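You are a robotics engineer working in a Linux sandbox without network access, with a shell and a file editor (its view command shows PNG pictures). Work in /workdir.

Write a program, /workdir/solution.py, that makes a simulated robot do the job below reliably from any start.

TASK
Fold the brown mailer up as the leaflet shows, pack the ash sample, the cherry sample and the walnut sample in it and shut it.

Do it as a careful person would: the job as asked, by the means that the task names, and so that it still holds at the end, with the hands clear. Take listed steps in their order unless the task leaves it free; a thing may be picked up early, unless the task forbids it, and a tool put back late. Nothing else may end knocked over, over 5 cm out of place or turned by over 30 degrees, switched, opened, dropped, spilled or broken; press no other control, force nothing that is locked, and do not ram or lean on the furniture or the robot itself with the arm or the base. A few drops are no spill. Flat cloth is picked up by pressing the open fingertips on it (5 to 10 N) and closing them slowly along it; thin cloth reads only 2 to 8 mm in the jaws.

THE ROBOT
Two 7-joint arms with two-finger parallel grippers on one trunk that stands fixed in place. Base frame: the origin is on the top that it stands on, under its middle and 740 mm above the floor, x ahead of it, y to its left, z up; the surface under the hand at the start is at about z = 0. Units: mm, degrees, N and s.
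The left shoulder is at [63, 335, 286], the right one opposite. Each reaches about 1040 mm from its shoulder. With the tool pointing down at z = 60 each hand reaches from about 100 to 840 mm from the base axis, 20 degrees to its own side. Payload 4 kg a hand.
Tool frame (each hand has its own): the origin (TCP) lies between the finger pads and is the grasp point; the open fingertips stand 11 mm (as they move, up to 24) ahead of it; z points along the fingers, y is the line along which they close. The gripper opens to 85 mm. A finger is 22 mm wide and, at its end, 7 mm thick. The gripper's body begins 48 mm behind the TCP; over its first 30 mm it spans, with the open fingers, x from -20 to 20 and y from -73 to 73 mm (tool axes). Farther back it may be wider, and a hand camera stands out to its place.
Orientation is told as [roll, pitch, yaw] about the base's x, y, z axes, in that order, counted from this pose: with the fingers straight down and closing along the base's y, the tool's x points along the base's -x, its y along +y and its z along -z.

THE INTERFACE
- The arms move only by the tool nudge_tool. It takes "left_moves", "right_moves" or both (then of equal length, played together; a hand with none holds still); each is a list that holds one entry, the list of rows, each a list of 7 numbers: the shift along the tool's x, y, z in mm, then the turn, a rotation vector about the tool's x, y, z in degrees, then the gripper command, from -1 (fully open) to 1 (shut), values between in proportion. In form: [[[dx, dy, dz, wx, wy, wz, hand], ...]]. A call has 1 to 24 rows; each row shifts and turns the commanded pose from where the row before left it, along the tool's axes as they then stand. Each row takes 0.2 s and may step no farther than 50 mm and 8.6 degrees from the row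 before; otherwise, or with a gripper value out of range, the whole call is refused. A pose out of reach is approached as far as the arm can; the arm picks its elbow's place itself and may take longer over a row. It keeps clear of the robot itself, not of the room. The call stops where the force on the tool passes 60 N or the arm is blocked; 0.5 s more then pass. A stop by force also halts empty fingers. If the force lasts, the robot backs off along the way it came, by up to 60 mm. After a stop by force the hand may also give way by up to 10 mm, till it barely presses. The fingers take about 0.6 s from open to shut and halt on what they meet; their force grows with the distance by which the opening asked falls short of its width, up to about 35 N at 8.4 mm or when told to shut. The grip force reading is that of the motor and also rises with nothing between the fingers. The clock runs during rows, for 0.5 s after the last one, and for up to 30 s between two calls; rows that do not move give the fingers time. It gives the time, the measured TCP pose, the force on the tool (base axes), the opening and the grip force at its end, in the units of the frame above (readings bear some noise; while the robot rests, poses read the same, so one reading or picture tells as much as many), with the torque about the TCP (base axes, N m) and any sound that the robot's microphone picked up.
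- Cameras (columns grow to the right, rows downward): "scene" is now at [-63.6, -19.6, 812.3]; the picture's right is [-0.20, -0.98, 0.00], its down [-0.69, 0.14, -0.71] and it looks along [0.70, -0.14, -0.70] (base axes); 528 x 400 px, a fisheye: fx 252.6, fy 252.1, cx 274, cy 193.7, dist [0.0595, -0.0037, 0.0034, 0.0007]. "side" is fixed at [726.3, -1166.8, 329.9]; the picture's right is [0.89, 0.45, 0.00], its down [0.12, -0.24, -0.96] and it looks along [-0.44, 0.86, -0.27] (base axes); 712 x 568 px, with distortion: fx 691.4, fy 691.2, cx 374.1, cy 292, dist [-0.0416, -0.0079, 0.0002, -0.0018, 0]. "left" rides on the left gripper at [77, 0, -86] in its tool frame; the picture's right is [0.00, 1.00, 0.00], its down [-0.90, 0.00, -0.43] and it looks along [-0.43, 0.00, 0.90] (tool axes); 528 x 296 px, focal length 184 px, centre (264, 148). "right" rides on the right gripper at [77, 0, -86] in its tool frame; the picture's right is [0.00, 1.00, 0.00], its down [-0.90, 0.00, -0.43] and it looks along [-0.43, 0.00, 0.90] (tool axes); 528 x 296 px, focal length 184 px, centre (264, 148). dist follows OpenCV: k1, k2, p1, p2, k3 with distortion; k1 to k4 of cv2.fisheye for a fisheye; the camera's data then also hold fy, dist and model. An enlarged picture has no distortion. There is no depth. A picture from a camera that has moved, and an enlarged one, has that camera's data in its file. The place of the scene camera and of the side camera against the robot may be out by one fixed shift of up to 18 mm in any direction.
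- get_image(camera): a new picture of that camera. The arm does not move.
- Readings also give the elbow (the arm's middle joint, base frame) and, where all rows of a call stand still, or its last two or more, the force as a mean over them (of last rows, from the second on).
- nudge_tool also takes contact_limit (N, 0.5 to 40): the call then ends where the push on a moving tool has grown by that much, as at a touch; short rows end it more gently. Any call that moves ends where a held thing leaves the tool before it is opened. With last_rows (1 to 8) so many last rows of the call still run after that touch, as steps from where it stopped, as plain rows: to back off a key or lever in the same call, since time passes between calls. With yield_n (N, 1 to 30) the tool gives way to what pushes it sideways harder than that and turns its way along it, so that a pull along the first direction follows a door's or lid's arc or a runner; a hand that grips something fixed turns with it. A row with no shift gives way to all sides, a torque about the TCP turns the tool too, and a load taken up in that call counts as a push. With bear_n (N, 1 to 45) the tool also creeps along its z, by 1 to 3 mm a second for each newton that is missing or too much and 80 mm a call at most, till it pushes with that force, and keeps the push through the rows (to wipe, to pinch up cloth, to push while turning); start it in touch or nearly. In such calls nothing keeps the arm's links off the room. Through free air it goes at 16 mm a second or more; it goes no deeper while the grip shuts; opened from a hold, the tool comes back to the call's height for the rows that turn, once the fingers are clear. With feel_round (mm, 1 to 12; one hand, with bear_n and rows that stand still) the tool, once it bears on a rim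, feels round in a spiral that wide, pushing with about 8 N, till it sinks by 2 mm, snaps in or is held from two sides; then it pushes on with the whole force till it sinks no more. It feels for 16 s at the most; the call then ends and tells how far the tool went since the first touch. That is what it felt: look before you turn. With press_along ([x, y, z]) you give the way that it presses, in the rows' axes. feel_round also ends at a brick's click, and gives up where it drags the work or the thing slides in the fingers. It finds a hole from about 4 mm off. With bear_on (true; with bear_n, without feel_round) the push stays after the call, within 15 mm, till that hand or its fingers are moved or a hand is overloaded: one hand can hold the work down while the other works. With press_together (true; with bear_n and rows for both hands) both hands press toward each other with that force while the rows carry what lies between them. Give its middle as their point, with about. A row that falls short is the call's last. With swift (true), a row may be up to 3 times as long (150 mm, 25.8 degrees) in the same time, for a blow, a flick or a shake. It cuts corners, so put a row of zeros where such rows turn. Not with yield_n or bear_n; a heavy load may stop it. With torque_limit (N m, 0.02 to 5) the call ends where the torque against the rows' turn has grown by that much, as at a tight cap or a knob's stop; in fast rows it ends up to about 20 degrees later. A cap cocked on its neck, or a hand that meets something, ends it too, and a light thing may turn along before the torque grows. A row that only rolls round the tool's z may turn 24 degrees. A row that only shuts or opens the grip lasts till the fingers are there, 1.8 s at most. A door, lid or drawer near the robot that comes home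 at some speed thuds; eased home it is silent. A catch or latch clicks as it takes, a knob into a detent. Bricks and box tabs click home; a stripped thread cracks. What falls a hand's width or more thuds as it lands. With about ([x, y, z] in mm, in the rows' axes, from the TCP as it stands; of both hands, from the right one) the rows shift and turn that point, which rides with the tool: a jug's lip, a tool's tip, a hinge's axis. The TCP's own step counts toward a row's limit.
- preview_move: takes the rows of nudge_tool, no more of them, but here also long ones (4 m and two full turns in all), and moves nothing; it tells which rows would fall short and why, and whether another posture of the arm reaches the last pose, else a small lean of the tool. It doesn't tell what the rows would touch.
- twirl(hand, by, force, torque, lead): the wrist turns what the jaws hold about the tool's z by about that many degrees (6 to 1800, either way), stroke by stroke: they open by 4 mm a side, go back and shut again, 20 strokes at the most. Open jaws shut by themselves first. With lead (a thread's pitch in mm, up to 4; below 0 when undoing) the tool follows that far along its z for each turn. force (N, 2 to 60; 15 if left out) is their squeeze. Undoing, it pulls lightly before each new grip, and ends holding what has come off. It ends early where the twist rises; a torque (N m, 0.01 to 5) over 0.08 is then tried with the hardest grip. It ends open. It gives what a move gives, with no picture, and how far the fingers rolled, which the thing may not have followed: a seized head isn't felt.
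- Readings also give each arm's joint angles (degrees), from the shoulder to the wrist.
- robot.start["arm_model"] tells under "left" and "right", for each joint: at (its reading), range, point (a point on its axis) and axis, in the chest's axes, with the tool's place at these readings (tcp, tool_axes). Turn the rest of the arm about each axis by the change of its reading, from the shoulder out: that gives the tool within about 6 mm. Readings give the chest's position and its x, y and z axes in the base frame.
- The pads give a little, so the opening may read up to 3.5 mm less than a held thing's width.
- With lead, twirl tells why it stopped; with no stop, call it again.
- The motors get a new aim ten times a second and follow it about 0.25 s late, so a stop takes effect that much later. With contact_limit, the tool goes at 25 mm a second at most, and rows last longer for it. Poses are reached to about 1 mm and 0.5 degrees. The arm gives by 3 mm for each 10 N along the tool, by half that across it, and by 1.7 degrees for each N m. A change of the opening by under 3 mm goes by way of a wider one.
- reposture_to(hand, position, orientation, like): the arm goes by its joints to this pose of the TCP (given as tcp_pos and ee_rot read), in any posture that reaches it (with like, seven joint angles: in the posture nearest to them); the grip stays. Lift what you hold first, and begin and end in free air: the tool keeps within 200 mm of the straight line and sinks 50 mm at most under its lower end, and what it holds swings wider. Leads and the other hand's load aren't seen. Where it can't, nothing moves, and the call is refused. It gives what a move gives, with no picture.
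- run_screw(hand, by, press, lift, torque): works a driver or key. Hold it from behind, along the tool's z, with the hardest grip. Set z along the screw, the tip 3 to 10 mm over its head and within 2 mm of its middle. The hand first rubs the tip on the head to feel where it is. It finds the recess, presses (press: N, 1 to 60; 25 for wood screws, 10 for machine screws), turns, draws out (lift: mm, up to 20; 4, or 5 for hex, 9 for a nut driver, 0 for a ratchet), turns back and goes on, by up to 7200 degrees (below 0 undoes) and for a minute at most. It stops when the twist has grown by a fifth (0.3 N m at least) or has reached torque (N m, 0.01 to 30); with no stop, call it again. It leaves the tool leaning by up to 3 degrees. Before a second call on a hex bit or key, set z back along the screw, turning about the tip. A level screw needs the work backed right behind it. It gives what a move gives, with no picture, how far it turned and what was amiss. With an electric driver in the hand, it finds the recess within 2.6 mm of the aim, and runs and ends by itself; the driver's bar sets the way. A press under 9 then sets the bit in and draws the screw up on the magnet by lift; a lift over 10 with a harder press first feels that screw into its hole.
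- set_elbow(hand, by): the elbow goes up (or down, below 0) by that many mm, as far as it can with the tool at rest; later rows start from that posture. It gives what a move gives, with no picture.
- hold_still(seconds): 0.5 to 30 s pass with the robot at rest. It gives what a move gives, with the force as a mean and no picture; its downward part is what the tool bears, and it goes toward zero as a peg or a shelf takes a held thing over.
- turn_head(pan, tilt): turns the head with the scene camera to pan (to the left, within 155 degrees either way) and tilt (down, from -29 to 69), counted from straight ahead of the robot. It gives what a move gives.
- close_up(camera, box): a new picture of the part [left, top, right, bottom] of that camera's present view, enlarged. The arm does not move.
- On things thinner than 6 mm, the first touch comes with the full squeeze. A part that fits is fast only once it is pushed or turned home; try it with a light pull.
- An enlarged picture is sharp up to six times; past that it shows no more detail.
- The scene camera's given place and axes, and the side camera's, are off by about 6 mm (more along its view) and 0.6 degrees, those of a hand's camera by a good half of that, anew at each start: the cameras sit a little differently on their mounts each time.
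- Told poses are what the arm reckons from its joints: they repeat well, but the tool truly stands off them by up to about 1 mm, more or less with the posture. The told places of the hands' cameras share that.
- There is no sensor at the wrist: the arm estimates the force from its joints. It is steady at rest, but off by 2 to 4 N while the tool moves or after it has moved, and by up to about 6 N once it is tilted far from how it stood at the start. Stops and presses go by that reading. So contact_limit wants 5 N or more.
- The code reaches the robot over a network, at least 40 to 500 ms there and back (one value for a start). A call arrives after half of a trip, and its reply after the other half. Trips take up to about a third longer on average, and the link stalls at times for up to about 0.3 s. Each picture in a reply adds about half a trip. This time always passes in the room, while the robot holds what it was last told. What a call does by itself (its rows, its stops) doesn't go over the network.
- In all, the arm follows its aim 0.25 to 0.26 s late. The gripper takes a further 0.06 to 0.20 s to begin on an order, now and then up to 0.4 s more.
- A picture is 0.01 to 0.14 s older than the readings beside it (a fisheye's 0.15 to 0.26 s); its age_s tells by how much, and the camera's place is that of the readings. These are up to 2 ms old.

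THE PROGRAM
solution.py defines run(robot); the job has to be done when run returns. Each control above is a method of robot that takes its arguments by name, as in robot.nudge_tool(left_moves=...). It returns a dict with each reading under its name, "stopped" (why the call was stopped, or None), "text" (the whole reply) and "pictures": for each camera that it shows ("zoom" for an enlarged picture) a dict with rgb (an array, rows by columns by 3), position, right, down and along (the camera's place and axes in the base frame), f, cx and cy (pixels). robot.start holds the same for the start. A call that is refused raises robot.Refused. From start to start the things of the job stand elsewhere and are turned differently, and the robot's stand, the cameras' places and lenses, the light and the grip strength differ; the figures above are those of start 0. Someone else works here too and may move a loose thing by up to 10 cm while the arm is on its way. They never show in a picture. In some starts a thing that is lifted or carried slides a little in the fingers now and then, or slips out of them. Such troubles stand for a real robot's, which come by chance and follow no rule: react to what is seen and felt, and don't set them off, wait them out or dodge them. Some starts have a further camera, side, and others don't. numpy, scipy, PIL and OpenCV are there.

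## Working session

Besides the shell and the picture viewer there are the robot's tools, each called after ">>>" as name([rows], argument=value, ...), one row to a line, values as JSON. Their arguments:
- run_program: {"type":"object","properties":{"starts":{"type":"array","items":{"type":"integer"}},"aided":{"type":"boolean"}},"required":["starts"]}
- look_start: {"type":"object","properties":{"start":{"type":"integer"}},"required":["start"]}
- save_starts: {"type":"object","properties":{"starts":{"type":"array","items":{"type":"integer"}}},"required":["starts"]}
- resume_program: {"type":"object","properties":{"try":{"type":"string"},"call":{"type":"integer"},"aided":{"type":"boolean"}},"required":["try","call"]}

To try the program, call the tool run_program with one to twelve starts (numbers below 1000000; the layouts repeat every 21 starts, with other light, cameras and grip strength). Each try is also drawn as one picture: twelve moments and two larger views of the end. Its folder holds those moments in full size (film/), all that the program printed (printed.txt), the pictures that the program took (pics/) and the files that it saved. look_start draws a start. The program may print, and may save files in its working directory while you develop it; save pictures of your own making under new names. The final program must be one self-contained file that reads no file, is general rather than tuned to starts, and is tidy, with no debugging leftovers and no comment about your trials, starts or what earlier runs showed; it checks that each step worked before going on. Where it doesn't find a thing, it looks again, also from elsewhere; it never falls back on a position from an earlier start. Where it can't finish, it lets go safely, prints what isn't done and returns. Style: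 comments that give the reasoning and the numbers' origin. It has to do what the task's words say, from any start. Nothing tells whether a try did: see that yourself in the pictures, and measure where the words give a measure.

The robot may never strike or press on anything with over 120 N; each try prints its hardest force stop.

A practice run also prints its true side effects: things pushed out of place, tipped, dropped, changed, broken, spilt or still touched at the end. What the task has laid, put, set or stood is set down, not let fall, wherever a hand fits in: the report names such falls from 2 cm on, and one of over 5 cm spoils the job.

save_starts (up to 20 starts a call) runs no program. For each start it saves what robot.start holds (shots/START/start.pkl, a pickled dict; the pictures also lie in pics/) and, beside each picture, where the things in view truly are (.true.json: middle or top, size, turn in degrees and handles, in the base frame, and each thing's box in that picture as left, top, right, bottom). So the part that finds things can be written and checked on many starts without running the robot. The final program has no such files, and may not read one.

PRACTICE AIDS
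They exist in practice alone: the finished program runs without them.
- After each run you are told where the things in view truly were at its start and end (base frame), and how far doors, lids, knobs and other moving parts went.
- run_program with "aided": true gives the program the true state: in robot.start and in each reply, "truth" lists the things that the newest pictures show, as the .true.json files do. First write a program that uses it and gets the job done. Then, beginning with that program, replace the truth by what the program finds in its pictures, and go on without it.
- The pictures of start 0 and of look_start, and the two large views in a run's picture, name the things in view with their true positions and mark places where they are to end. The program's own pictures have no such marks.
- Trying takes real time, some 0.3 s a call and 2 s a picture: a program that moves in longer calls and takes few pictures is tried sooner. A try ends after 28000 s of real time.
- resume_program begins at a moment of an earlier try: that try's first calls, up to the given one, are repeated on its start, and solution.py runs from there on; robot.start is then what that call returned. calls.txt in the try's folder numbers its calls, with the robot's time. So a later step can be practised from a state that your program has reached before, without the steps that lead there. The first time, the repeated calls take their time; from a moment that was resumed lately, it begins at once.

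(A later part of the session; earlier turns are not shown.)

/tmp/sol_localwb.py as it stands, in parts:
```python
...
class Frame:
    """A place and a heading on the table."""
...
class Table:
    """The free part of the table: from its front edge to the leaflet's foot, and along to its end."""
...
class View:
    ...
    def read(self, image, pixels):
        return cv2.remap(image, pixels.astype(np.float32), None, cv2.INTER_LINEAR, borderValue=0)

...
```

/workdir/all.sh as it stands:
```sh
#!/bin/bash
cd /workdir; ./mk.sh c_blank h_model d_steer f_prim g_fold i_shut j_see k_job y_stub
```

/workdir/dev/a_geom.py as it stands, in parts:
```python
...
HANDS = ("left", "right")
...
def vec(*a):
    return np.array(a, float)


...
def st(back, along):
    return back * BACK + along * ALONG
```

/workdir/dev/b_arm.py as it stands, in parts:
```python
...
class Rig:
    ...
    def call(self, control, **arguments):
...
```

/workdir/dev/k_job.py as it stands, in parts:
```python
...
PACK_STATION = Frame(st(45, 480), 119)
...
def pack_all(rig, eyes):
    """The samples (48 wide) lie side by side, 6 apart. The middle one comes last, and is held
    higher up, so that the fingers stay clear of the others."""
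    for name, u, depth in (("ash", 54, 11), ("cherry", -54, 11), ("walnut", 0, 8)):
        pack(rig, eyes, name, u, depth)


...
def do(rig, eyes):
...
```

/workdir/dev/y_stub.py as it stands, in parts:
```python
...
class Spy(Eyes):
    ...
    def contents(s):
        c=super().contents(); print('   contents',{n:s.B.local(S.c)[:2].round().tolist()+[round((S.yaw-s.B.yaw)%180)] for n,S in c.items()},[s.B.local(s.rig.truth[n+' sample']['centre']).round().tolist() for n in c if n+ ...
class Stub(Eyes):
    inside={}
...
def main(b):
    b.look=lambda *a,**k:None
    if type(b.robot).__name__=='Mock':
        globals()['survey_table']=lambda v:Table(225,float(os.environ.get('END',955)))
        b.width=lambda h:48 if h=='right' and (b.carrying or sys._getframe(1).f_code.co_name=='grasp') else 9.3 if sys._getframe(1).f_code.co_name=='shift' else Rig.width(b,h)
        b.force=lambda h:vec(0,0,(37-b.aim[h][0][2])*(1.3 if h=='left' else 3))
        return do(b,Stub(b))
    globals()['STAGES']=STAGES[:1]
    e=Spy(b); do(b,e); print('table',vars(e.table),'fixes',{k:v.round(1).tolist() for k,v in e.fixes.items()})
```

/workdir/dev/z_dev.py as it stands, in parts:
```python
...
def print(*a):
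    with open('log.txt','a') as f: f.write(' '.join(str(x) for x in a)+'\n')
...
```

>>> run_program(starts=[140,131,124,2,7,13,14,146])

```text
start 140: the program ran to its end; ended at 123 s after 105 calls; force stops 0; side effects: none; picture: runs/068_start140/film.png
truly, at the start (base frame, mm): brown mailer middle [249.0, -394.0, 2.0], turned -53.0 degrees; ash sample middle [485.0, -612.0, 8.0], turned 75.0 degrees; brown mailer inside top [252.0, -392.0, 3.0], turned -53.0 degrees; cherry sample middle [467.0, -492.0, 8.0], turned -130.0 degrees; walnut sample middle [546.0, -727.0, 8.0], turned -121.0 degrees; leaflet middle [568.0, -115.0, 133.0], turned -49.0 degrees; brown mailer right back ear middle [401.0, -440.0, 2.0], turned to 0.0 degrees (shut 90.0, open 0.0); brown mailer right outer wall middle [332.0, -505.0, 2.0], turned to 0.0 degrees (shut 90.0, open 0.0); brown mailer right lid wing middle [472.0, -374.0, 2.0], turned to 0.0 degrees (shut 90.0, open 0.0); brown mailer right wall top middle [354.0, -535.0, 2.0], turned to 0.0 degrees (shut 90.0, open 0.0); brown mailer right inner wall middle [377.0, -565.0, 2.0], turned to 0.0 degrees (shut 90.0, open 0.0); brown mailer back wall middle [326.0, -337.0, 2.0], turned to -0.0 degrees (shut 90.0, open 0.0); brown mailer tuck flap middle [474.0, -226.0, 2.0], turned to -0.0 degrees (shut 90.0, open 0.0); brown mailer lid middle [402.0, -280.0, 2.0], turned to -0.0 degrees (shut 90.0, open 0.0); brown mailer right front ear middle [250.0, -553.0, 2.0], turned to -0.0 degrees (shut 90.0, open 0.0); brown mailer left lid wing middle [331.0, -186.0, 2.0], turned to 0.0 degrees (shut 90.0, open 0.0)
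truly, at the end (base frame, mm): brown mailer middle [331.0, -289.0, 2.0], turned 150.0 degrees; ash sample middle [506.0, -633.0, 8.0], turned -135.0 degrees; brown mailer inside top [329.0, -292.0, 3.0], turned 150.0 degrees; cherry sample middle [585.0, -555.0, 8.0], turned -135.0 degrees; walnut sample middle [546.0, -727.0, 8.0], turned -121.0 degrees; brown mailer right front ear middle [269.0, -142.0, 2.0], turned to 0.2 degrees (shut 90.0, open 0.0); brown mailer left back ear middle [393.0, -435.0, 2.0], turned to 0.1 degrees (shut 90.0, open 0.0); brown mailer left outer wall middle [450.0, -359.0, 2.0], turned to -0.0 degrees (shut 90.0, open 0.0); brown mailer left wall top middle [483.0, -378.0, 2.0], turned to 0.1 degrees (shut 90.0, open 0.0); brown mailer left inner wall middle [515.0, -397.0, 2.0], turned to 0.1 degrees (shut 90.0, open 0.0); brown mailer right outer wall middle [212.0, -219.0, 2.0], turned to 0.0 degrees (shut 90.0, open 0.0); brown mailer right wall top middle [180.0, -199.0, 2.0], turned to -0.1 degrees (shut 90.0, open 0.0); brown mailer left lid wing middle [336.0, -513.0, 2.0], turned to 0.1 degrees (shut 90.0, open 0.0); brown mailer right inner wall middle [148.0, -181.0, 2.0], turned to 0.1 degrees (shut 90.0, open 0.0); brown mailer front wall middle [380.0, -206.0, 2.0], turned to 0.1 degrees (shut 90.0, open 0.0); brown mailer back wall middle [282.0, -372.0, 2.0], turned to 0.0 degrees (shut 90.0, open 0.0)
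truly, parts that move: brown mailer right back ear turns from 90 (shut) to 0 (open) degrees: 0 at the start, 0 to 0.2 on the way, 0.2 at the end; brown mailer right outer wall turns from 90 (shut) to 0 (open) degrees: 0 at the start, 0 to 0 on the way, 0 at the end; brown mailer right lid wing turns from 90 (shut) to 0 (open) degrees: 0 at the start, 0 to 0.3 on the way, 0.3 at the end; brown mailer right wall top turns from 90 (shut) to 0 (open) degrees: 0 at the start, -0.2 to 0 on the way, -0.1 at the end; brown mailer right inner wall turns from 90 (shut) to 0 (open) degrees: 0 at the start, 0 to 0.2 on the way, 0.1 at the end; brown mailer back wall turns from 90 (shut) to 0 (open) degrees: -0 at the start, -0 to -0 on the way, 0 at the end; brown mailer tuck flap turns from 90 (shut) to 0 (open) degrees: -0 at the start, -0 to 0.3 on the way, 0.3 at the end; brown mailer lid turns from 90 (shut) to 0 (open) degrees: -0 at the start, -0 to -0 on the way, -0 at the end

start 131: the program ran to its end; ended at 114 s after 96 calls; force stops 0; side effects: none; picture: runs/068_start131/film.png
truly, at the start (base frame, mm): brown mailer middle [250.0, -419.0, 2.0], turned -84.0 degrees; ash sample middle [497.0, -721.0, 8.0], turned 179.0 degrees; brown mailer inside top [254.0, -418.0, 3.0], turned -84.0 degrees; cherry sample middle [435.0, -623.0, 8.0], turned -47.0 degrees; walnut sample middle [661.0, -484.0, 8.0], turned 96.0 degrees; leaflet middle [581.0, -106.0, 133.0], turned -46.0 degrees; brown mailer right lid wing middle [452.0, -515.0, 2.0], turned to 0.0 degrees (shut 90.0, open 0.0); brown mailer right back ear middle [358.0, -535.0, 2.0], turned to 0.0 degrees (shut 90.0, open 0.0); brown mailer lid middle [439.0, -398.0, 2.0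], turned to -0.0 degrees (shut 90.0, open 0.0); brown mailer tuck flap middle [529.0, -388.0, 2.0], turned to -0.0 degrees (shut 90.0, open 0.0); brown mailer back wall middle [345.0, -408.0, 2.0], turned to -0.0 degrees (shut 90.0, open 0.0); brown mailer right outer wall middle [265.0, -556.0, 2.0], turned to 0.0 degrees (shut 90.0, open 0.0); brown mailer right wall top middle [269.0, -594.0, 2.0], turned to 0.0 degrees (shut 90.0, open 0.0); brown mailer right inner wall middle [273.0, -631.0, 2.0], turned to 0.0 degrees (shut 90.0, open 0.0); brown mailer left lid wing middle [427.0, -281.0, 2.0], turned to 0.0 degrees (shut 90.0, open 0.0); brown mailer left back ear middle [330.0, -282.0, 2.0], turned to 0.0 degrees (shut 90.0, open 0.0)
truly, at the end (base frame, mm): brown mailer middle [331.0, -292.0, 2.0], turned 150.0 degrees; ash sample middle [497.0, -721.0, 8.0], turned 179.0 degrees; brown mailer inside top [329.0, -296.0, 3.0], turned 150.0 degrees; cherry sample middle [528.0, -627.0, 8.0], turned 45.0 degrees; walnut sample middle [655.0, -486.0, 8.0], turned -135.0 degrees; brown mailer right front ear middle [267.0, -147.0, 2.0], turned to 0.0 degrees (shut 90.0, open 0.0); brown mailer left back ear middle [395.0, -438.0, 2.0], turned to 0.0 degrees (shut 90.0, open 0.0); brown mailer left outer wall middle [451.0, -360.0, 2.0], turned to 0.0 degrees (shut 90.0, open 0.0); brown mailer left wall top middle [484.0, -379.0, 2.0], turned to 0.2 degrees (shut 90.0, open 0.0); brown mailer left inner wall middle [516.0, -398.0, 2.0], turned to 0.1 degrees (shut 90.0, open 0.0); brown mailer right outer wall middle [211.0, -224.0, 2.0], turned to 0.0 degrees (shut 90.0, open 0.0); brown mailer right wall top middle [178.0, -205.0, 2.0], turned to 0.0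 degrees (shut 90.0, open 0.0); brown mailer left lid wing middle [339.0, -516.0, 2.0], turned to 0.1 degrees (shut 90.0, open 0.0); brown mailer right inner wall middle [146.0, -187.0, 2.0], turned to 0.0 degrees (shut 90.0, open 0.0); brown mailer front wall middle [379.0, -209.0, 2.0], turned to 0.0 degrees (shut 90.0, open 0.0); brown mailer back wall middle [284.0, -376.0, 2.0], turned to -0.0 degrees (shut 90.0, open 0.0)
truly, parts that move: brown mailer right lid wing turns from 90 (shut) to 0 (open) degrees: 0 at the start, 0 to 0.1 on the way, 0 at the end; brown mailer right back ear turns from 90 (shut) to 0 (open) degrees: 0 at the start, 0 to 0 on the way, 0 at the end; brown mailer lid turns from 90 (shut) to 0 (open) degrees: -0 at the start, -0 to 0.1 on the way, -0 at the end; brown mailer tuck flap turns from 90 (shut) to 0 (open) degrees: -0 at the start, -0 to 0.1 on the way, 0.1 at the end; brown mailer back wall turns from 90 (shut) to 0 (open) degrees: -0 at the start, -0 to -0 on the way, -0 at the end; brown mailer right outer wall turns from 90 (shut) to 0 (open) degrees: 0 at the start, 0 to 0 on the way, 0 at the end; brown mailer right wall top turns from 90 (shut) to 0 (open) degrees: 0 at the start, 0 to 0 on the way, 0 at the end; brown mailer right inner wall turns from 90 (shut) to 0 (open) degrees: 0 at the start, 0 to 0 on the way, 0 at the end

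start 124: the program ran to its end; ended at 130 s after 96 calls; force stops 0; side effects: none; picture: runs/068_start124/film.png
truly, at the start (base frame, mm): brown mailer middle [246.0, -436.0, 2.0], turned -28.0 degrees; ash sample middle [506.0, -748.0, 8.0], turned 8.0 degrees; brown mailer inside top [248.0, -433.0, 3.0], turned -28.0 degrees; cherry sample middle [462.0, -636.0, 8.0], turned -149.0 degrees; walnut sample middle [584.0, -410.0, 8.0], turned -108.0 degrees; brown mailer right inner wall middle [435.0, -535.0, 2.0], turned to 0.0 degrees (shut 90.0, open 0.0); brown mailer right wall top middle [402.0, -518.0, 2.0], turned to 0.0 degrees (shut 90.0, open 0.0); brown mailer tuck flap middle [377.0, -187.0, 2.0], turned to -0.0 degrees (shut 90.0, open 0.0); brown mailer right outer wall middle [368.0, -500.0, 2.0], turned to 0.0 degrees (shut 90.0, open 0.0); leaflet middle [611.0, -135.0, 133.0], turned -44.0 degrees; brown mailer right front ear middle [315.0, -579.0, 2.0], turned to -0.0 degrees (shut 90.0, open 0.0); brown mailer right back ear middle [403.0, -411.0, 2.0], turned to 0.0 degrees (shut 90.0, open 0.0); brown mailer left lid wing middle [230.0, -212.0, 2.0], turned to 0.0 degrees (shut 90.0, open 0.0); brown mailer lid middle [334.0, -267.0, 2.0], turned to -0.0 degrees (shut 90.0, open 0.0); brown mailer front wall middle [202.0, -521.0, 2.0], turned to 0.0 degrees (shut 90.0, open 0.0); brown mailer right lid wing middle [439.0, -322.0, 2.0], turned to 0.0 degrees (shut 90.0, open 0.0)
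truly, at the end (base frame, mm): brown mailer middle [331.0, -292.0, 2.0], turned 151.0 degrees; ash sample middle [506.0, -748.0, 8.0], turned 8.0 degrees; brown mailer inside top [329.0, -296.0, 3.0], turned 151.0 degrees; cherry sample middle [470.0, -641.0, 8.0], turned -135.0 degrees; walnut sample middle [653.0, -487.0, 8.0], turned 45.0 degrees; brown mailer right front ear middle [266.0, -147.0, 2.0], turned to 0.0 degrees (shut 90.0, open 0.0); brown mailer left back ear middle [396.0, -437.0, 2.0], turned to 0.0 degrees (shut 90.0, open 0.0); brown mailer left outer wall middle [451.0, -360.0, 2.0], turned to 0.0 degrees (shut 90.0, open 0.0); brown mailer left wall top middle [484.0, -378.0, 2.0], turned to 0.3 degrees (shut 90.0, open 0.0); brown mailer left inner wall middle [517.0, -397.0, 2.0], turned to 0.0 degrees (shut 90.0, open 0.0); brown mailer right outer wall middle [210.0, -225.0, 2.0], turned to 0.0 degrees (shut 90.0, open 0.0); brown mailer right wall top middle [177.0, -206.0, 2.0], turned to 0.0 degrees (shut 90.0, open 0.0); brown mailer left lid wing middle [340.0, -516.0, 2.0], turned to 0.1 degrees (shut 90.0, open 0.0); brown mailer front wall middle [378.0, -209.0, 2.0], turned to 0.0 degrees (shut 90.0, open 0.0); brown mailer right inner wall middle [145.0, -188.0, 2.0], turned to 0.0 degrees (shut 90.0, open 0.0); brown mailer back wall middle [284.0, -376.0, 2.0], turned to -0.0 degrees (shut 90.0, open 0.0)
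truly, parts that move: brown mailer right inner wall turns from 90 (shut) to 0 (open) degrees: 0 at the start, 0 to 0 on the way, 0 at the end; brown mailer right wall top turns from 90 (shut) to 0 (open) degrees: 0 at the start, 0 to 0 on the way, 0 at the end; brown mailer tuck flap turns from 90 (shut) to 0 (open) degrees: -0 at the start, -0 to 0.1 on the way, 0.1 at the end; brown mailer right outer wall turns from 90 (shut) to 0 (open) degrees: 0 at the start, 0 to 0 on the way, 0 at the end; brown mailer right front ear turns from 90 (shut) to 0 (open) degrees: -0 at the start, -0 to -0 on the way, 0 at the end; brown mailer right back ear turns from 90 (shut) to 0 (open) degrees: 0 at the start, 0 to 0 on the way, 0 at the end; brown mailer left lid wing turns from 90 (shut) to 0 (open) degrees: 0 at the start, 0 to 0.1 on the way, 0.1 at the end; brown mailer lid turns from 90 (shut) to 0 (open) degrees: -0 at the start, -0 to -0 on the way, -0 at the end

start 2: the program ran to its end; ended at 166 s after 131 calls; force stops 0; side effects: none; picture: runs/068_start2/film.png
truly, at the start (base frame, mm): brown mailer middle [192.0, -204.0, 2.0], turned -111.0 degrees; ash sample middle [377.0, -560.0, 8.0], turned 95.0 degrees; brown mailer inside top [196.0, -205.0, 3.0], turned -111.0 degrees; cherry sample middle [274.0, -473.0, 8.0], turned 91.0 degrees; walnut sample middle [543.0, -425.0, 8.0], turned 22.0 degrees; leaflet middle [495.0, -13.0, 133.0], turned -44.0 degrees; brown mailer left lid wing middle [412.0, -160.0, 2.0], turned to 0.0 degrees (shut 90.0, open 0.0); brown mailer left back ear middle [325.0, -117.0, 2.0], turned to 0.0 degrees (shut 90.0, open 0.0); brown mailer left inner wall middle [267.0, -4.0, 2.0], turned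 to 0.0 degrees (shut 90.0, open 0.0); brown mailer left wall top middle [254.0, -39.0, 2.0], turned to 0.0 degrees (shut 90.0, open 0.0); brown mailer lid middle [370.0, -270.0, 2.0], turned to -0.0 degrees (shut 90.0, open 0.0); brown mailer left outer wall middle [240.0, -75.0, 2.0], turned to 0.0 degrees (shut 90.0, open 0.0); brown mailer tuck flap middle [455.0, -302.0, 2.0], turned to -0.0 degrees (shut 90.0, open 0.0); brown mailer back wall middle [282.0, -237.0, 2.0], turned to -0.0 degrees (shut 90.0, open 0.0); brown mailer right lid wing middle [330.0, -381.0, 2.0], turned to 0.0 degrees (shut 90.0, open 0.0); brown mailer left front ear middle [148.0, -51.0, 2.0], turned to -0.0 degrees (shut 90.0, open 0.0)
truly, at the end (base frame, mm): brown mailer middle [331.0, -289.0, 2.0], turned 150.0 degrees; ash sample middle [308.0, -635.0, 8.0], turned 135.0 degrees; brown mailer inside top [329.0, -293.0, 3.0], turned 150.0 degrees; cherry sample middle [392.0, -607.0, 8.0], turned 135.0 degrees; walnut sample middle [455.0, -556.0, 8.0], turned -45.0 degrees; brown mailer right front ear middle [269.0, -143.0, 2.0], turned to -0.0 degrees (shut 90.0, open 0.0); brown mailer left back ear middle [392.0, -435.0, 2.0], turned to 0.0 degrees (shut 90.0, open 0.0); brown mailer left outer wall middle [450.0, -359.0, 2.0], turned to 0.0 degrees (shut 90.0, open 0.0); brown mailer left wall top middle [482.0, -378.0, 2.0], turned to -0.0 degrees (shut 90.0, open 0.0); brown mailer left inner wall middle [514.0, -397.0, 2.0], turned to 0.0 degrees (shut 90.0, open 0.0); brown mailer right outer wall middle [212.0, -219.0, 2.0], turned to -0.0 degrees (shut 90.0, open 0.0); brown mailer right wall top middle [179.0, -200.0, 2.0], turned to 0.0 degrees (shut 90.0,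 open 0.0); brown mailer left lid wing middle [335.0, -513.0, 2.0], turned to 0.0 degrees (shut 90.0, open 0.0); leaflet middle [495.0, -13.0, 133.0], turned -44.0 degrees; brown mailer right inner wall middle [147.0, -181.0, 2.0], turned to 0.0 degrees (shut 90.0, open 0.0); brown mailer front wall middle [379.0, -207.0, 2.0], turned to 0.0 degrees (shut 90.0, open 0.0)
truly, parts that move: brown mailer left lid wing turns from 90 (shut) to 0 (open) degrees: 0 at the start, 0 to 0 on the way, 0 at the end; brown mailer left back ear turns from 90 (shut) to 0 (open) degrees: 0 at the start, 0 to 0 on the way, 0 at the end; brown mailer left inner wall turns from 90 (shut) to 0 (open) degrees: 0 at the start, 0 to 0 on the way, 0 at the end; brown mailer left wall top turns from 90 (shut) to 0 (open) degrees: 0 at the start, 0 to 0 on the way, -0 at the end; brown mailer lid turns from 90 (shut) to 0 (open) degrees: -0 at the start, -0 to -0 on the way, -0 at the end; brown mailer left outer wall turns from 90 (shut) to 0 (open) degrees: 0 at the start, 0 to 0 on the way, 0 at the end; brown mailer tuck flap turns from 90 (shut) to 0 (open) degrees: -0 at the start, -0 to 0.1 on the way, 0.1 at the end; brown mailer back wall turns from 90 (shut) to 0 (open) degrees: -0 at the start, -0 to -0 on the way, -0 at the end

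start 7: the program ran to its end; ended at 78 s after 69 calls; force stops 0; side effects: none; picture: runs/068_start7/film.png
truly, at the start (base frame, mm): brown mailer middle [252.0, -449.0, 2.0], turned -17.0 degrees; ash sample middle [477.0, -656.0, 8.0], turned -103.0 degrees; brown mailer inside top [254.0, -445.0, 3.0], turned -17.0 degrees; cherry sample middle [586.0, -574.0, 8.0], turned 127.0 degrees; walnut sample middle [685.0, -492.0, 8.0], turned -4.0 degrees; leaflet middle [595.0, -131.0, 133.0], turned -49.0 degrees; brown mailer right inner wall middle [456.0, -512.0, 2.0], turned to 0.0 degrees (shut 90.0, open 0.0); brown mailer right wall top middle [420.0, -501.0, 2.0], turned to 0.0 degrees (shut 90.0, open 0.0); brown mailer right outer wall middle [384.0, -490.0, 2.0], turned to 0.0 degrees (shut 90.0, open 0.0); brown mailer right front ear middle [346.0, -577.0, 2.0], turned to -0.0 degrees (shut 90.0, open 0.0); brown mailer right back ear middle [402.0, -396.0, 2.0], turned to 0.0 degrees (shut 90.0, open 0.0); brown mailer front wall middle [224.0, -540.0, 2.0], turned to 0.0 degrees (shut 90.0, open 0.0); brown mailer tuck flap middle [336.0, -180.0, 2.0], turned to -0.0 degrees (shut 90.0, open 0.0); brown mailer right lid wing middle [422.0, -302.0, 2.0], turned to 0.0 degrees (shut 90.0, open 0.0); brown mailer back wall middle [281.0, -357.0, 2.0], turned to -0.0 degrees (shut 90.0, open 0.0); brown mailer lid middle [309.0, -267.0, 2.0], turned to -0.0 degrees (shut 90.0, open 0.0)
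truly, at the end (base frame, mm): brown mailer middle [332.0, -290.0, 2.0], turned 150.0 degrees; ash sample middle [477.0, -656.0, 8.0], turned -103.0 degrees; brown mailer inside top [330.0, -293.0, 3.0], turned 150.0 degrees; cherry sample middle [586.0, -574.0, 8.0], turned 127.0 degrees; walnut sample middle [685.0, -492.0, 8.0], turned -4.0 degrees; brown mailer right front ear middle [269.0, -144.0, 2.0], turned to 0.1 degrees (shut 90.0, open 0.0); brown mailer left back ear middle [395.0, -435.0, 2.0], turned to 0.1 degrees (shut 90.0, open 0.0); brown mailer left outer wall middle [452.0, -359.0, 2.0], turned to 0.0 degrees (shut 90.0, open 0.0); brown mailer left wall top middle [484.0, -378.0, 2.0], turned to 0.1 degrees (shut 90.0, open 0.0); brown mailer left inner wall middle [517.0, -396.0, 2.0], turned to 0.0 degrees (shut 90.0, open 0.0); brown mailer right outer wall middle [212.0, -221.0, 2.0], turned to -0.0 degrees (shut 90.0, open 0.0); brown mailer right wall top middle [180.0, -202.0, 2.0], turned to 0.1 degrees (shut 90.0, open 0.0); brown mailer left lid wing middle [339.0, -514.0, 2.0], turned to 0.1 degrees (shut 90.0, open 0.0); brown mailer right inner wall middle [147.0, -183.0, 2.0], turned to 0.0 degrees (shut 90.0, open 0.0); brown mailer front wall middle [380.0, -207.0, 2.0], turned to 0.0 degrees (shut 90.0, open 0.0); brown mailer back wall middle [284.0, -373.0, 2.0], turned to 0.0 degrees (shut 90.0, open 0.0)
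truly, parts that move: brown mailer right inner wall turns from 90 (shut) to 0 (open) degrees: 0 at the start, 0 to 0 on the way, 0 at the end; brown mailer right wall top turns from 90 (shut) to 0 (open) degrees: 0 at the start, 0 to 0.1 on the way, 0.1 at the end; brown mailer right outer wall turns from 90 (shut) to 0 (open) degrees: 0 at the start, 0 to 0 on the way, -0 at the end; brown mailer right front ear turns from 90 (shut) to 0 (open) degrees: -0 at the start, -0 to 0.1 on the way, 0.1 at the end; brown mailer right back ear turns from 90 (shut) to 0 (open) degrees: 0 at the start, 0 to 0 on the way, 0 at the end; brown mailer front wall turns from 90 (shut) to 0 (open) degrees: 0 at the start, 0 to 0 on the way, 0 at the end; brown mailer tuck flap turns from 90 (shut) to 0 (open) degrees: -0 at the start, -0 to -0 on the way, 0 at the end; brown mailer right lid wing turns from 90 (shut) to 0 (open) degrees: 0 at the start, 0 to 0 on the way, 0 at the end

start 13: the program ran to its end; ended at 115 s after 99 calls; force stops 0; side effects: none; picture: runs/068_start13/film.png
truly, at the start (base frame, mm): brown mailer middle [208.0, -481.0, 2.0], turned -43.0 degrees; ash sample middle [659.0, -436.0, 8.0], turned 161.0 degrees; brown mailer inside top [210.0, -479.0, 3.0], turned -43.0 degrees; cherry sample middle [504.0, -452.0, 8.0], turned 78.0 degrees; walnut sample middle [475.0, -675.0, 8.0], turned -133.0 degrees; leaflet middle [568.0, -108.0, 133.0], turned -42.0 degrees; brown mailer right back ear middle [366.0, -498.0, 2.0], turned to 0.0 degrees (shut 90.0, open 0.0); brown mailer right lid wing middle [424.0, -421.0, 2.0], turned to 0.0 degrees (shut 90.0, open 0.0); brown mailer right wall top middle [337.0, -600.0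, 2.0], turned to 0.0 degrees (shut 90.0, open 0.0); brown mailer right outer wall middle [309.0, -575.0, 2.0], turned to 0.0 degrees (shut 90.0, open 0.0); brown mailer right inner wall middle [365.0, -626.0, 2.0], turned to 0.0 degrees (shut 90.0, open 0.0); brown mailer back wall middle [273.0, -411.0, 2.0], turned to -0.0 degrees (shut 90.0, open 0.0); brown mailer lid middle [337.0, -341.0, 2.0], turned to -0.0 degrees (shut 90.0, open 0.0); brown mailer tuck flap middle [398.0, -274.0, 2.0], turned to -0.0 degrees (shut 90.0, open 0.0); brown mailer right front ear middle [238.0, -637.0, 2.0], turned to -0.0 degrees (shut 90.0, open 0.0); brown mailer left lid wing middle [250.0, -261.0, 2.0], turned to 0.0 degrees (shut 90.0, open 0.0)
truly, at the end (base frame, mm): brown mailer middle [332.0, -289.0, 2.0], turned 150.0 degrees; ash sample middle [684.0, -459.0, 8.0], turned -135.0 degrees; brown mailer inside top [330.0, -293.0, 3.0], turned 150.0 degrees; cherry sample middle [598.0, -544.0, 8.0], turned -135.0 degrees; walnut sample middle [475.0, -675.0, 8.0], turned -133.0 degrees; brown mailer right front ear middle [270.0, -143.0, 2.0], turned to 0.2 degrees (shut 90.0, open 0.0); brown mailer left back ear middle [394.0, -435.0, 2.0], turned to 0.1 degrees (shut 90.0, open 0.0); brown mailer left outer wall middle [451.0, -359.0, 2.0], turned to -0.0 degrees (shut 90.0, open 0.0); brown mailer left wall top middle [484.0, -378.0, 2.0], turned to 0.1 degrees (shut 90.0, open 0.0); brown mailer left inner wall middle [516.0, -397.0, 2.0], turned to 0.0 degrees (shut 90.0, open 0.0); brown mailer right outer wall middle [213.0, -219.0, 2.0], turned to 0.0 degrees (shut 90.0, open 0.0); brown mailer right wall top middle [181.0, -200.0, 2.0], turned to 0.1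 degrees (shut 90.0, open 0.0); brown mailer left lid wing middle [337.0, -513.0, 2.0], turned to 0.0 degrees (shut 90.0, open 0.0); brown mailer right inner wall middle [149.0, -181.0, 2.0], turned to 0.0 degrees (shut 90.0, open 0.0); brown mailer front wall middle [381.0, -207.0, 2.0], turned to 0.0 degrees (shut 90.0, open 0.0); brown mailer back wall middle [284.0, -372.0, 2.0], turned to 0.0 degrees (shut 90.0, open 0.0)
truly, parts that move: brown mailer right back ear turns from 90 (shut) to 0 (open) degrees: 0 at the start, 0 to 0 on the way, 0 at the end; brown mailer right lid wing turns from 90 (shut) to 0 (open) degrees: 0 at the start, 0 to 0 on the way, 0 at the end; brown mailer right wall top turns from 90 (shut) to 0 (open) degrees: 0 at the start, 0 to 0.1 on the way, 0.1 at the end; brown mailer right outer wall turns from 90 (shut) to 0 (open) degrees: 0 at the start, 0 to 0 on the way, 0 at the end; brown mailer right inner wall turns from 90 (shut) to 0 (open) degrees: 0 at the start, 0 to 0 on the way, 0 at the end; brown mailer back wall turns from 90 (shut) to 0 (open) degrees: -0 at the start, -0 to -0 on the way, 0 at the end; brown mailer lid turns from 90 (shut) to 0 (open) degrees: -0 at the start, -0 to -0 on the way, 0 at the end; brown mailer tuck flap turns from 90 (shut) to 0 (open) degrees: -0 at the start, -0 to 0.1 on the way, 0.1 at the end

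start 14: the program ran to its end; ended at 128 s after 95 calls; force stops 0; side effects: none; picture: runs/068_start14/film.png
truly, at the start (base frame, mm): brown mailer middle [249.0, -394.0, 2.0], turned -53.0 degrees; ash sample middle [485.0, -612.0, 8.0], turned 75.0 degrees; brown mailer inside top [252.0, -392.0, 3.0], turned -53.0 degrees; cherry sample middle [467.0, -492.0, 8.0], turned -130.0 degrees; walnut sample middle [546.0, -727.0, 8.0], turned -121.0 degrees; leaflet middle [568.0, -115.0, 133.0], turned -49.0 degrees; brown mailer right inner wall middle [377.0, -565.0, 2.0], turned to 0.0 degrees (shut 90.0, open 0.0); brown mailer right wall top middle [354.0, -535.0, 2.0], turned to 0.0 degrees (shut 90.0, open 0.0); brown mailer right outer wall middle [332.0, -505.0, 2.0], turned to 0.0 degrees (shut 90.0, open 0.0); brown mailer right back ear middle [401.0, -440.0, 2.0], turned to 0.0 degrees (shut 90.0, open 0.0); brown mailer left lid wing middle [331.0, -186.0, 2.0], turned to 0.0 degrees (shut 90.0, open 0.0); brown mailer right lid wing middle [473.0, -374.0, 2.0], turned to 0.0 degrees (shut 90.0, open 0.0); brown mailer right front ear middle [250.0, -553.0, 2.0], turned to -0.0 degrees (shut 90.0, open 0.0); brown mailer tuck flap middle [474.0, -226.0, 2.0], turned to -0.0 degrees (shut 90.0, open 0.0); brown mailer left back ear middle [248.0, -236.0, 2.0], turned to 0.0 degrees (shut 90.0, open 0.0); brown mailer lid middle [402.0, -280.0, 2.0], turned to -0.0 degrees (shut 90.0, open 0.0)
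truly, at the end (base frame, mm): brown mailer middle [332.0, -289.0, 2.0], turned 149.0 degrees; ash sample middle [493.0, -619.0, 8.0], turned -135.0 degrees; brown mailer inside top [330.0, -292.0, 3.0], turned 149.0 degrees; cherry sample middle [585.0, -556.0, 8.0], turned -135.0 degrees; walnut sample middle [546.0, -727.0, 8.0], turned -121.0 degrees; brown mailer right front ear middle [270.0, -142.0, 2.0], turned to 0.0 degrees (shut 90.0, open 0.0); brown mailer left back ear middle [393.0, -435.0, 2.0], turned to 0.0 degrees (shut 90.0, open 0.0); brown mailer left outer wall middle [450.0, -359.0, 2.0], turned to -0.0 degrees (shut 90.0, open 0.0); brown mailer left wall top middle [483.0, -378.0, 2.0], turned to 0.1 degrees (shut 90.0, open 0.0); brown mailer left inner wall middle [515.0, -397.0, 2.0], turned to 0.0 degrees (shut 90.0, open 0.0); brown mailer right outer wall middle [213.0, -218.0, 2.0], turned to 0.0 degrees (shut 90.0, open 0.0); brown mailer right wall top middle [180.0, -199.0, 2.0], turned to 0.0 degrees (shut 90.0, open 0.0); brown mailer left lid wing middle [336.0, -513.0, 2.0], turned to 0.1 degrees (shut 90.0, open 0.0); brown mailer right inner wall middle [148.0, -180.0, 2.0], turned to 0.0 degrees (shut 90.0, open 0.0); brown mailer front wall middle [381.0, -206.0, 2.0], turned to 0.0 degrees (shut 90.0, open 0.0); brown mailer back wall middle [283.0, -371.0, 2.0], turned to 0.0 degrees (shut 90.0, open 0.0)
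truly, parts that move: brown mailer right inner wall turns from 90 (shut) to 0 (open) degrees: 0 at the start, 0 to 0 on the way, 0 at the end; brown mailer right wall top turns from 90 (shut) to 0 (open) degrees: 0 at the start, 0 to 0.1 on the way, 0 at the end; brown mailer right outer wall turns from 90 (shut) to 0 (open) degrees: 0 at the start, 0 to 0 on the way, 0 at the end; brown mailer right back ear turns from 90 (shut) to 0 (open) degrees: 0 at the start, 0 to 0 on the way, 0 at the end; brown mailer left lid wing turns from 90 (shut) to 0 (open) degrees: 0 at the start, 0 to 0.1 on the way, 0.1 at the end; brown mailer right lid wing turns from 90 (shut) to 0 (open) degrees: 0 at the start, 0 to 0 on the way, 0 at the end; brown mailer right front ear turns from 90 (shut) to 0 (open) degrees: -0 at the start, -0 to 0.2 on the way, 0 at the end; brown mailer tuck flap turns from 90 (shut) to 0 (open) degrees: -0 at the start, -0 to -0 on the way, 0 at the end

start 146: the program ran to its end; ended at 100 s after 86 calls; force stops 0; side effects: none; picture: runs/068_start146/film.png
truly, at the start (base frame, mm): brown mailer middle [247.0, -407.0, 2.0], turned -49.0 degrees; ash sample middle [482.0, -709.0, 8.0], turned -24.0 degrees; brown mailer inside top [250.0, -404.0, 3.0], turned -49.0 degrees; cherry sample middle [565.0, -641.0, 8.0], turned -63.0 degrees; walnut sample middle [566.0, -511.0, 8.0], turned -53.0 degrees; leaflet middle [583.0, -113.0, 133.0], turned -45.0 degrees; brown mailer right back ear middle [402.0, -441.0, 2.0], turned to 0.0 degrees (shut 90.0, open 0.0); brown mailer right wall top middle [362.0, -539.0, 2.0], turned to 0.0 degrees (shut 90.0, open 0.0); brown mailer right outer wall middle [338.0,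 -511.0, 2.0], turned to 0.0 degrees (shut 90.0, open 0.0); brown mailer left lid wing middle [314.0, -192.0, 2.0], turned to 0.0 degrees (shut 90.0, open 0.0); brown mailer right inner wall middle [387.0, -567.0, 2.0], turned to 0.0 degrees (shut 90.0, open 0.0); brown mailer right lid wing middle [469.0, -370.0, 2.0], turned to 0.0 degrees (shut 90.0, open 0.0); brown mailer tuck flap middle [459.0, -222.0, 2.0], turned to -0.0 degrees (shut 90.0, open 0.0); brown mailer back wall middle [320.0, -343.0, 2.0], turned to -0.0 degrees (shut 90.0, open 0.0); brown mailer right front ear middle [259.0, -565.0, 2.0], turned to -0.0 degrees (shut 90.0, open 0.0); brown mailer lid middle [391.0, -282.0, 2.0], turned to -0.0 degrees (shut 90.0, open 0.0)
truly, at the end (base frame, mm): brown mailer middle [332.0, -293.0, 2.0], turned 150.0 degrees; ash sample middle [482.0, -709.0, 8.0], turned -24.0 degrees; brown mailer inside top [330.0, -296.0, 3.0], turned 150.0 degrees; cherry sample middle [565.0, -641.0, 8.0], turned -63.0 degrees; walnut sample middle [604.0, -536.0, 8.0], turned 45.0 degrees; brown mailer right front ear middle [268.0, -147.0, 2.0], turned to 0.0 degrees (shut 90.0, open 0.0); brown mailer left back ear middle [396.0, -438.0, 2.0], turned to 0.1 degrees (shut 90.0, open 0.0); brown mailer left outer wall middle [452.0, -361.0, 2.0], turned to 0.0 degrees (shut 90.0, open 0.0); brown mailer left wall top middle [485.0, -379.0, 2.0], turned to 0.3 degrees (shut 90.0, open 0.0); brown mailer left inner wall middle [518.0, -398.0, 2.0], turned to 0.1 degrees (shut 90.0, open 0.0); brown mailer right outer wall middle [212.0, -225.0, 2.0], turned to 0.0 degrees (shut 90.0, open 0.0); brown mailer right wall top middle [179.0, -206.0, 2.0], turned to 0.0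 degrees (shut 90.0, open 0.0); brown mailer left lid wing middle [340.0, -517.0, 2.0], turned to 0.1 degrees (shut 90.0, open 0.0); brown mailer right inner wall middle [147.0, -188.0, 2.0], turned to 0.0 degrees (shut 90.0, open 0.0); brown mailer front wall middle [379.0, -209.0, 2.0], turned to 0.0 degrees (shut 90.0, open 0.0); brown mailer back wall middle [285.0, -376.0, 2.0], turned to -0.0 degrees (shut 90.0, open 0.0)
truly, parts that move: brown mailer right back ear turns from 90 (shut) to 0 (open) degrees: 0 at the start, 0 to 0 on the way, 0 at the end; brown mailer right wall top turns from 90 (shut) to 0 (open) degrees: 0 at the start, 0 to 0 on the way, 0 at the end; brown mailer right outer wall turns from 90 (shut) to 0 (open) degrees: 0 at the start, 0 to 0 on the way, 0 at the end; brown mailer left lid wing turns from 90 (shut) to 0 (open) degrees: 0 at the start, 0 to 0.1 on the way, 0.1 at the end; brown mailer right inner wall turns from 90 (shut) to 0 (open) degrees: 0 at the start, 0 to 0 on the way, 0 at the end; brown mailer right lid wing turns from 90 (shut) to 0 (open) degrees: 0 at the start, 0 to 0 on the way, 0 at the end; brown mailer tuck flap turns from 90 (shut) to 0 (open) degrees: -0 at the start, -0 to 0.1 on the way, 0.1 at the end; brown mailer back wall turns from 90 (shut) to 0 (open) degrees: -0 at the start, -0 to -0 on the way, -0 at the end
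```

```bash
cd /workdir && for s in 140 131 124 2 7 13 14 146; do echo == $s; grep "^steer\|^blank\|STOP.*reach\|  plan\|  moved" runs/068_start$s/log.txt | cut -c1-125 | sed 's/#[0-9]* t[0-9]* //' | paste - - - | sed 's/  */ /g' | cut -c1-230; done
```

```text
== 140
 moved l -206.5 63.4 23.3 F -1.1 0.5 2.9 w0.0 | r 217.2 141.7 24.7 F -0.2 -3.8 8.9 w0.0	 plan -83 526 8 (('tuck', -1), ('front', 1)) 10	steer q0.82/185 at -97 520 0.2 
 moved l -58.8 186.8 26.1 F 2.7 0.5 7.3 w0.0 | r 65.7 -159.2 22.0 F 0.4 1.0 1.6 w0.0	 plan -55 530 75 (('wing', 1), ('front', -1)) 11	blank q0.88/164 at -91 509 40.6 
steer q0.88/164 at -91 509 40.6 	 moved l 74.5 221.4 23.1 F 0.7 -1.0 2.1 w0.0 | r 61.8 -152.0 21.9 F 0.3 -2.5 -1.2 w0.0	 plan -20 480 105 (('back', 1), ('front', -1)) 10
steer q0.86/192 at -16 481 103.8 	 moved l 228.4 54.7 23.2 F -0.6 -1.7 0.9 w0.0 | r -108.2 -92.1 22.2 F 0.1 -0.2 2.5 w0.0	 plan 30 440 150 (('front', 1), ('back', -1)) 8
steer q0.85/232 at 29 437 149.3 	steer q0.92/414 at 30 438 149.4 	
== 131
 moved l -96.8 174.4 25.5 F -2.4 -1.1 5.3 w0.0 | r 164.2 198.3 23.8 F -1.7 3.0 3.5 w0.0	 plan -108 453 -105 (('wing', -1), ('tuck', 1)) 5	steer q0.88/235 at -110 455 -102.6 
 moved l -163.3 216.7 26.9 F -2.9 0.1 6.3 w0.0 | r 152.9 -66.1 25.3 F 0.9 3.0 5.8 w0.0	 plan -5 442 165 (('front', -1), ('tuck', 1)) 14	steer q0.94/285 at -6 441 169.5 
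 moved l 116.1 -152.9 23.4 F 1.1 1.7 3.8 w0.0 | r -34.4 241.7 23.6 F -2.2 -0.3 4.1 w0.0	 plan 30 440 150 (('front', 1), ('tuck', -1)) 4	steer q0.96/226 at 27 441 150.2 
steer q0.91/413 at 27 440 150.3 		
== 124
 moved l 128.3 273.4 26.5 F -3.1 -0.6 7.5 w0.0 | r 135.4 14.6 23.9 F 1.2 4.9 5.6 w0.0	 plan -89 416 -90 (('tuck', -1), ('wing', 1)) 10	steer q0.86/318 at -110 419 -84.8 
 moved l -62.3 279.7 27.6 F -2.9 -0.8 7.3 w0.0 | r 152.6 -86.4 25.4 F 1.8 0.9 4.9 w0.0	 plan -5 442 165 (('front', -1), ('tuck', 1)) 16	steer q0.89/274 at -8 440 169.5 
 moved l 115.5 -152.0 24.1 F 1.8 1.2 6.1 w0.0 | r -37.0 241.5 23.8 F -2.8 1.2 5.3 w0.0	 plan 30 440 150 (('front', 1), ('tuck', -1)) 4	steer q0.95/226 at 25 439 150.6 
steer q0.94/422 at 26 439 150.7 		
== 2
 moved l -113.9 195.9 24.4 F -2.3 -5.3 4.3 w0.0 | r 290.7 54.5 27.2 F 1.6 3.4 6.4 w0.0	 plan 1 341 -180 (('front', -1), ('tuck', 1)) 11	steer q0.92/255 at -9 344 -176.2 
 moved l 9.2 -105.8 23.9 F 7.4 -2.8 4.9 w0.0 | r -193.3 198.1 23.9 F 4.2 -2.9 6.4 w0.0	 plan 30 440 150 (('front', 1), ('back', -1)) 8	steer q0.86/250 at 29 437 149.6 
steer q0.92/413 at 29 437 149.6 		
== 7
 moved l -149.9 223.7 23.8 F -1.1 5.0 7.3 w0.0 | r 238.5 40.3 23.8 F 0.3 -2.6 4.3 w0.0	 plan -83 526 8 (('tuck', -1), ('front', 1)) 5	steer q0.87/219 at -84 522 6.7 
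 moved l -69.6 202.6 24.1 F 2.3 3.5 6.0 w0.0 | r 64.8 -141.1 23.6 F -0.5 -1.8 4.0 w0.0	 plan -34 511 82 (('wing', 1), ('front', -1)) 12	steer q0.86/198 at -36 509 81.3 
 moved l 219.2 149.4 23.9 F 0.0 -2.1 2.8 w0.0 | r -32.1 -115.8 23.8 F -0.8 0.2 5.0 w0.0	 plan 30 440 150 (('front', 1), ('back', -1)) 11	steer q0.83/233 at 29 440 149.9 
steer q0.92/410 at 29 440 150.0 		
== 13
 moved l -219.3 191.7 23.9 F 2.2 4.6 6.0 w0.0 | r 209.1 191.3 23.5 F 0.5 -3.6 3.7 w0.0	 plan -83 526 8 (('tuck', -1), ('front', 1)) 9	steer q0.88/208 at -80 525 6.3 
 moved l -76.1 200.3 23.9 F 4.4 -3.0 2.9 w0.0 | r 60.8 -140.9 23.7 F -3.2 -1.7 3.7 w0.0	 plan -34 511 82 (('wing', 1), ('front', -1)) 12	steer q0.84/201 at -35 509 81.3 
 moved l 220.8 148.6 23.8 F -0.9 -5.3 4.5 w0.0 | r -31.9 -114.4 23.3 F -5.5 1.4 3.5 w0.0	 plan 30 440 150 (('front', 1), ('back', -1)) 11	steer q0.87/244 at 31 440 149.3 
steer q0.93/421 at 31 439 149.5 		
== 14
 moved l -207.6 62.4 24.0 F -1.4 4.1 4.2 w0.0 | r 216.7 139.7 23.7 F 1.2 -4.3 6.0 w0.0	 plan -83 526 8 (('tuck', -1), ('front', 1)) 10	steer q0.87/203 at -82 523 5.8 
 moved l -73.4 199.6 23.9 F 3.6 -0.7 4.8 w0.0 | r 63.5 -144.1 26.4 F -5.5 -2.8 12.2 w0.0	 plan -34 511 82 (('wing', 1), ('front', -1)) 12	steer q0.88/203 at -66 513 72.4 
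 moved l 225.3 170.0 24.0 F -0.2 -3.6 4.4 w0.0 | r 13.4 -128.8 23.7 F -4.2 1.1 8.1 w0.0	 plan 30 440 150 (('front', 1), ('back', -1)) 12	steer q0.87/250 at 31 439 149.2 
steer q0.92/416 at 31 439 149.3 		
== 146
 moved l 18.6 220.5 23.9 F -3.8 -1.0 6.2 w0.0 | r 137.9 -16.1 23.8 F 0.9 4.4 6.3 w0.0	 plan -71 420 -112 (('wing', -1), ('wing', 1)) 10	steer q0.90/265 at -76 418 -111.2 
 moved l -149.3 211.1 27.7 F -1.5 -1.4 8.4 w0.0 | r 206.5 -22.1 25.2 F 1.9 2.8 4.3 w0.0	 plan -5 442 165 (('front', -1), ('tuck', 1)) 13	steer q0.92/291 at -6 440 170.3 
 moved l 112.7 -153.0 23.9 F 0.8 3.1 4.7 w0.0 | r -32.3 242.9 23.9 F -2.8 1.0 5.7 w0.0	 plan 30 440 150 (('front', 1), ('tuck', -1)) 4	steer q0.94/235 at 28 441 150.4 
steer q0.91/414 at 28 441 150.5 		
```

```bash
cd /workdir && grep -n "WEAK" -A8 runs/067_start140/log.txt | grep "WEAK\|raise_walls" | cut -c1-170; grep -A9 "WEAK" runs/067_start140/log.txt | tail -4 | cut -c1-170; sed -n '300,314p' runs/066_start111/calls.txt | tr '\n' ';'; ls runs/066_start111/*.pkl | sed -n '30,50p' | xargs -n1 basename | tr '\n' ' '; grep "sample" runs/066_start111/log.txt | head -20 | cut -c1-80
cp /tmp/y_stub_plain.py dev/y_stub.py; python3 - <<'E'
p='/workdir/dev/y_stub.py'; t=open(p).read()
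t=t.replace('''    e=Spy(b); do(b,e)''','''    b.robot.start['pictures']={h:b.call('get_image',camera=h)['pictures'][h] for h in HANDS}
    e=Spy(b); e.B=PACK_STATION; b.B=e.B
    e.angles={'front':84.5,'back':84.5,'lid':-39,'tuck':24,**{(n,s):a for s in(1,-1) for n,a in(('front ear',90),('back ear',90),('outer',90),('top',85),('inner',95))}}
    e.table=Table(236,952); e.fixes.update(FIX); e.samples={'ash':Frame(st(-200,790),20),'cherry':Frame(st(-55,780),45),'walnut':Frame(st(70,828),85)}
    pack_all(b,e); return
    e=Spy(b); do(b,e)''')
import re
l=open('/workdir/runs/066_start111/log.txt').read().split('\n')[-2]; print(l)
t+='\nFIX={k:vec(*v) for k,v in '+l[l.index('fixes')+6:]+'.items()}\n'
open(p,'w').write(t)
E
./all.sh
```

```text
50:   WEAK sweep
53-raise_walls #192 t212 q0.87/244 at 19 442 154.4 fro=67 +frea=1 -frea=1 | err 1.2 0.1 0.4 fro:67 +frea:1 -frea:0
57-raise_walls #206 t237 q0.87/277 at 18 442 154.7 fro=86 +frea=-7 -frea=-8 | err 0.9 -0.8 -0.3 fro:85 +frea:-7 -frea:-7
61:   WEAK sweep
64-raise_walls #226 t288 q0.86/296 at 17 447 154.7 bac=72 lid=-22 tuc=30 +baea=-0 -baea=-1 | err 0.3 1.1 -0.3 bac:70 lid:-19 tuc:27 -baea:0
68-raise_walls #235 t308 q0.87/319 at 17 447 154.7 bac=85 lid=-40 tuc=28 +baea=-29 -baea=-27 | err 0.5 0.6 -0.3 bac:85 lid:-39 tuc:27 -baea:-30
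short -0.5 #230 t296 r -71.1 35.3 45.4 F -0.5 10.2 25.3 w0.0
raise_walls #235 t308 q0.87/319 at 17 447 154.7 bac=85 lid=-40 tuc=28 +baea=-29 -baea=-27 | err 0.5 0.6 -0.3 bac:85 lid:-39 tuc:27 -baea:-30
press jolts 0 #240 t314 l 64.8 -8.7 26.6 F 8.7 -9.5 29.4 w0.0
close_side #244 t317 q0.89/255 at 16 446 154.9  | err 1.4 0.5 -0.1 
300 513.5 s nudge_tool;301 515.4 s nudge_tool;302 517.1 s nudge_tool;303 518.1 s nudge_tool;304 520.2 s nudge_tool;305 522.8 s nudge_tool;306 522.9 s close_up;307 523.1 s get_image;308 523.2 s get_image;309 523.7 s close_up;310 525.7 s nudge_tool;311 527.3 s nudge_tool;312 527.4 s close_up;313 529.5 s nudge_tool;314 529.5 s close_up;v030_mailer.pkl v031_mailer.pkl v032_mailer.pkl v033_mailer.pkl v034_mailer.pkl v035_sample_ash.pkl v036_sample_ash.pkl v037_mailer.pkl v038_contents.pkl v039_sample_ash.pkl v040_sample_ash.pkl v041_sample_ash.pkl v042_sample_ash.pkl v043_sample_ash.pkl v044_sample_ash.pkl v045_sample_ash.pkl v046_sample_ash.pkl v047_sample_ash.pkl v048_sample_ash.pkl v049_sample_ash.pkl v050_sample_ash.pkl    sample ash #26 -191 788 10 off 4 err 2.6
   sample cherry #31 -52 782 97 off 2 err 2.0
   sample walnut #36 71 828 85 off 2 err 1.6
   sample cherry #38 -53 782 97 off 1 err 1.1
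   sample cherry #40 -53 783 97 off 1 err 1.0
   sample cherry #47 -50 783 98 off 3 err 0.9
   sample cherry #49 -51 782 98 off 1 err 0.4
   sample cherry #51 -51 783 98 off 1 err 0.6
   sample cherry #60 -71 786 45 off 1 err 2.2
   sample ash #297 -192 788 10 off 1 err 2.2
   sample ash #299 -191 789 10 off 1 err 2.6
   sample ash #312 -101 737 27 off 104 err 4.8
   sample ash #314 -104 737 26 off 3 err 2.0
   sample ash #316 -105 737 25 off 1 err 1.4
   sample ash #322 -105 736 26 off 1 err 2.0
   sample ash #328 -105 736 27 off 0 err 1.2
   sample ash #334 -114 736 30 off 8 err 7.8
   sample ash #340 -106 738 29 off 8 err 1.5
   sample ash #346 -106 736 30 off 2 err 1.4
   sample ash #352 -106 735 31 off 1 err 1.0
table {'leaflet': np.float64(242.00000000000003), 'end': np.float64(952.0)} fixes {'scene': [13.6, 1.6, -16.4, -0.4, -0.6, 0.7], 'left': [3.3, -5.8, -1.0, 0.1, 0.0, -0.2], 'right': [0.4, -0.2, -0.5, -0.1, -0.0, -0.1]}
```

```bash
cd /workdir && sed -i "s/Frame(st(-200,790),20),'cherry':Frame(st(-55,780),45)/Frame(st(-191,789),10),'cherry':Frame(st(-71,786),45)/" dev/y_stub.py && ./all.sh
```

```text
(no output)
```

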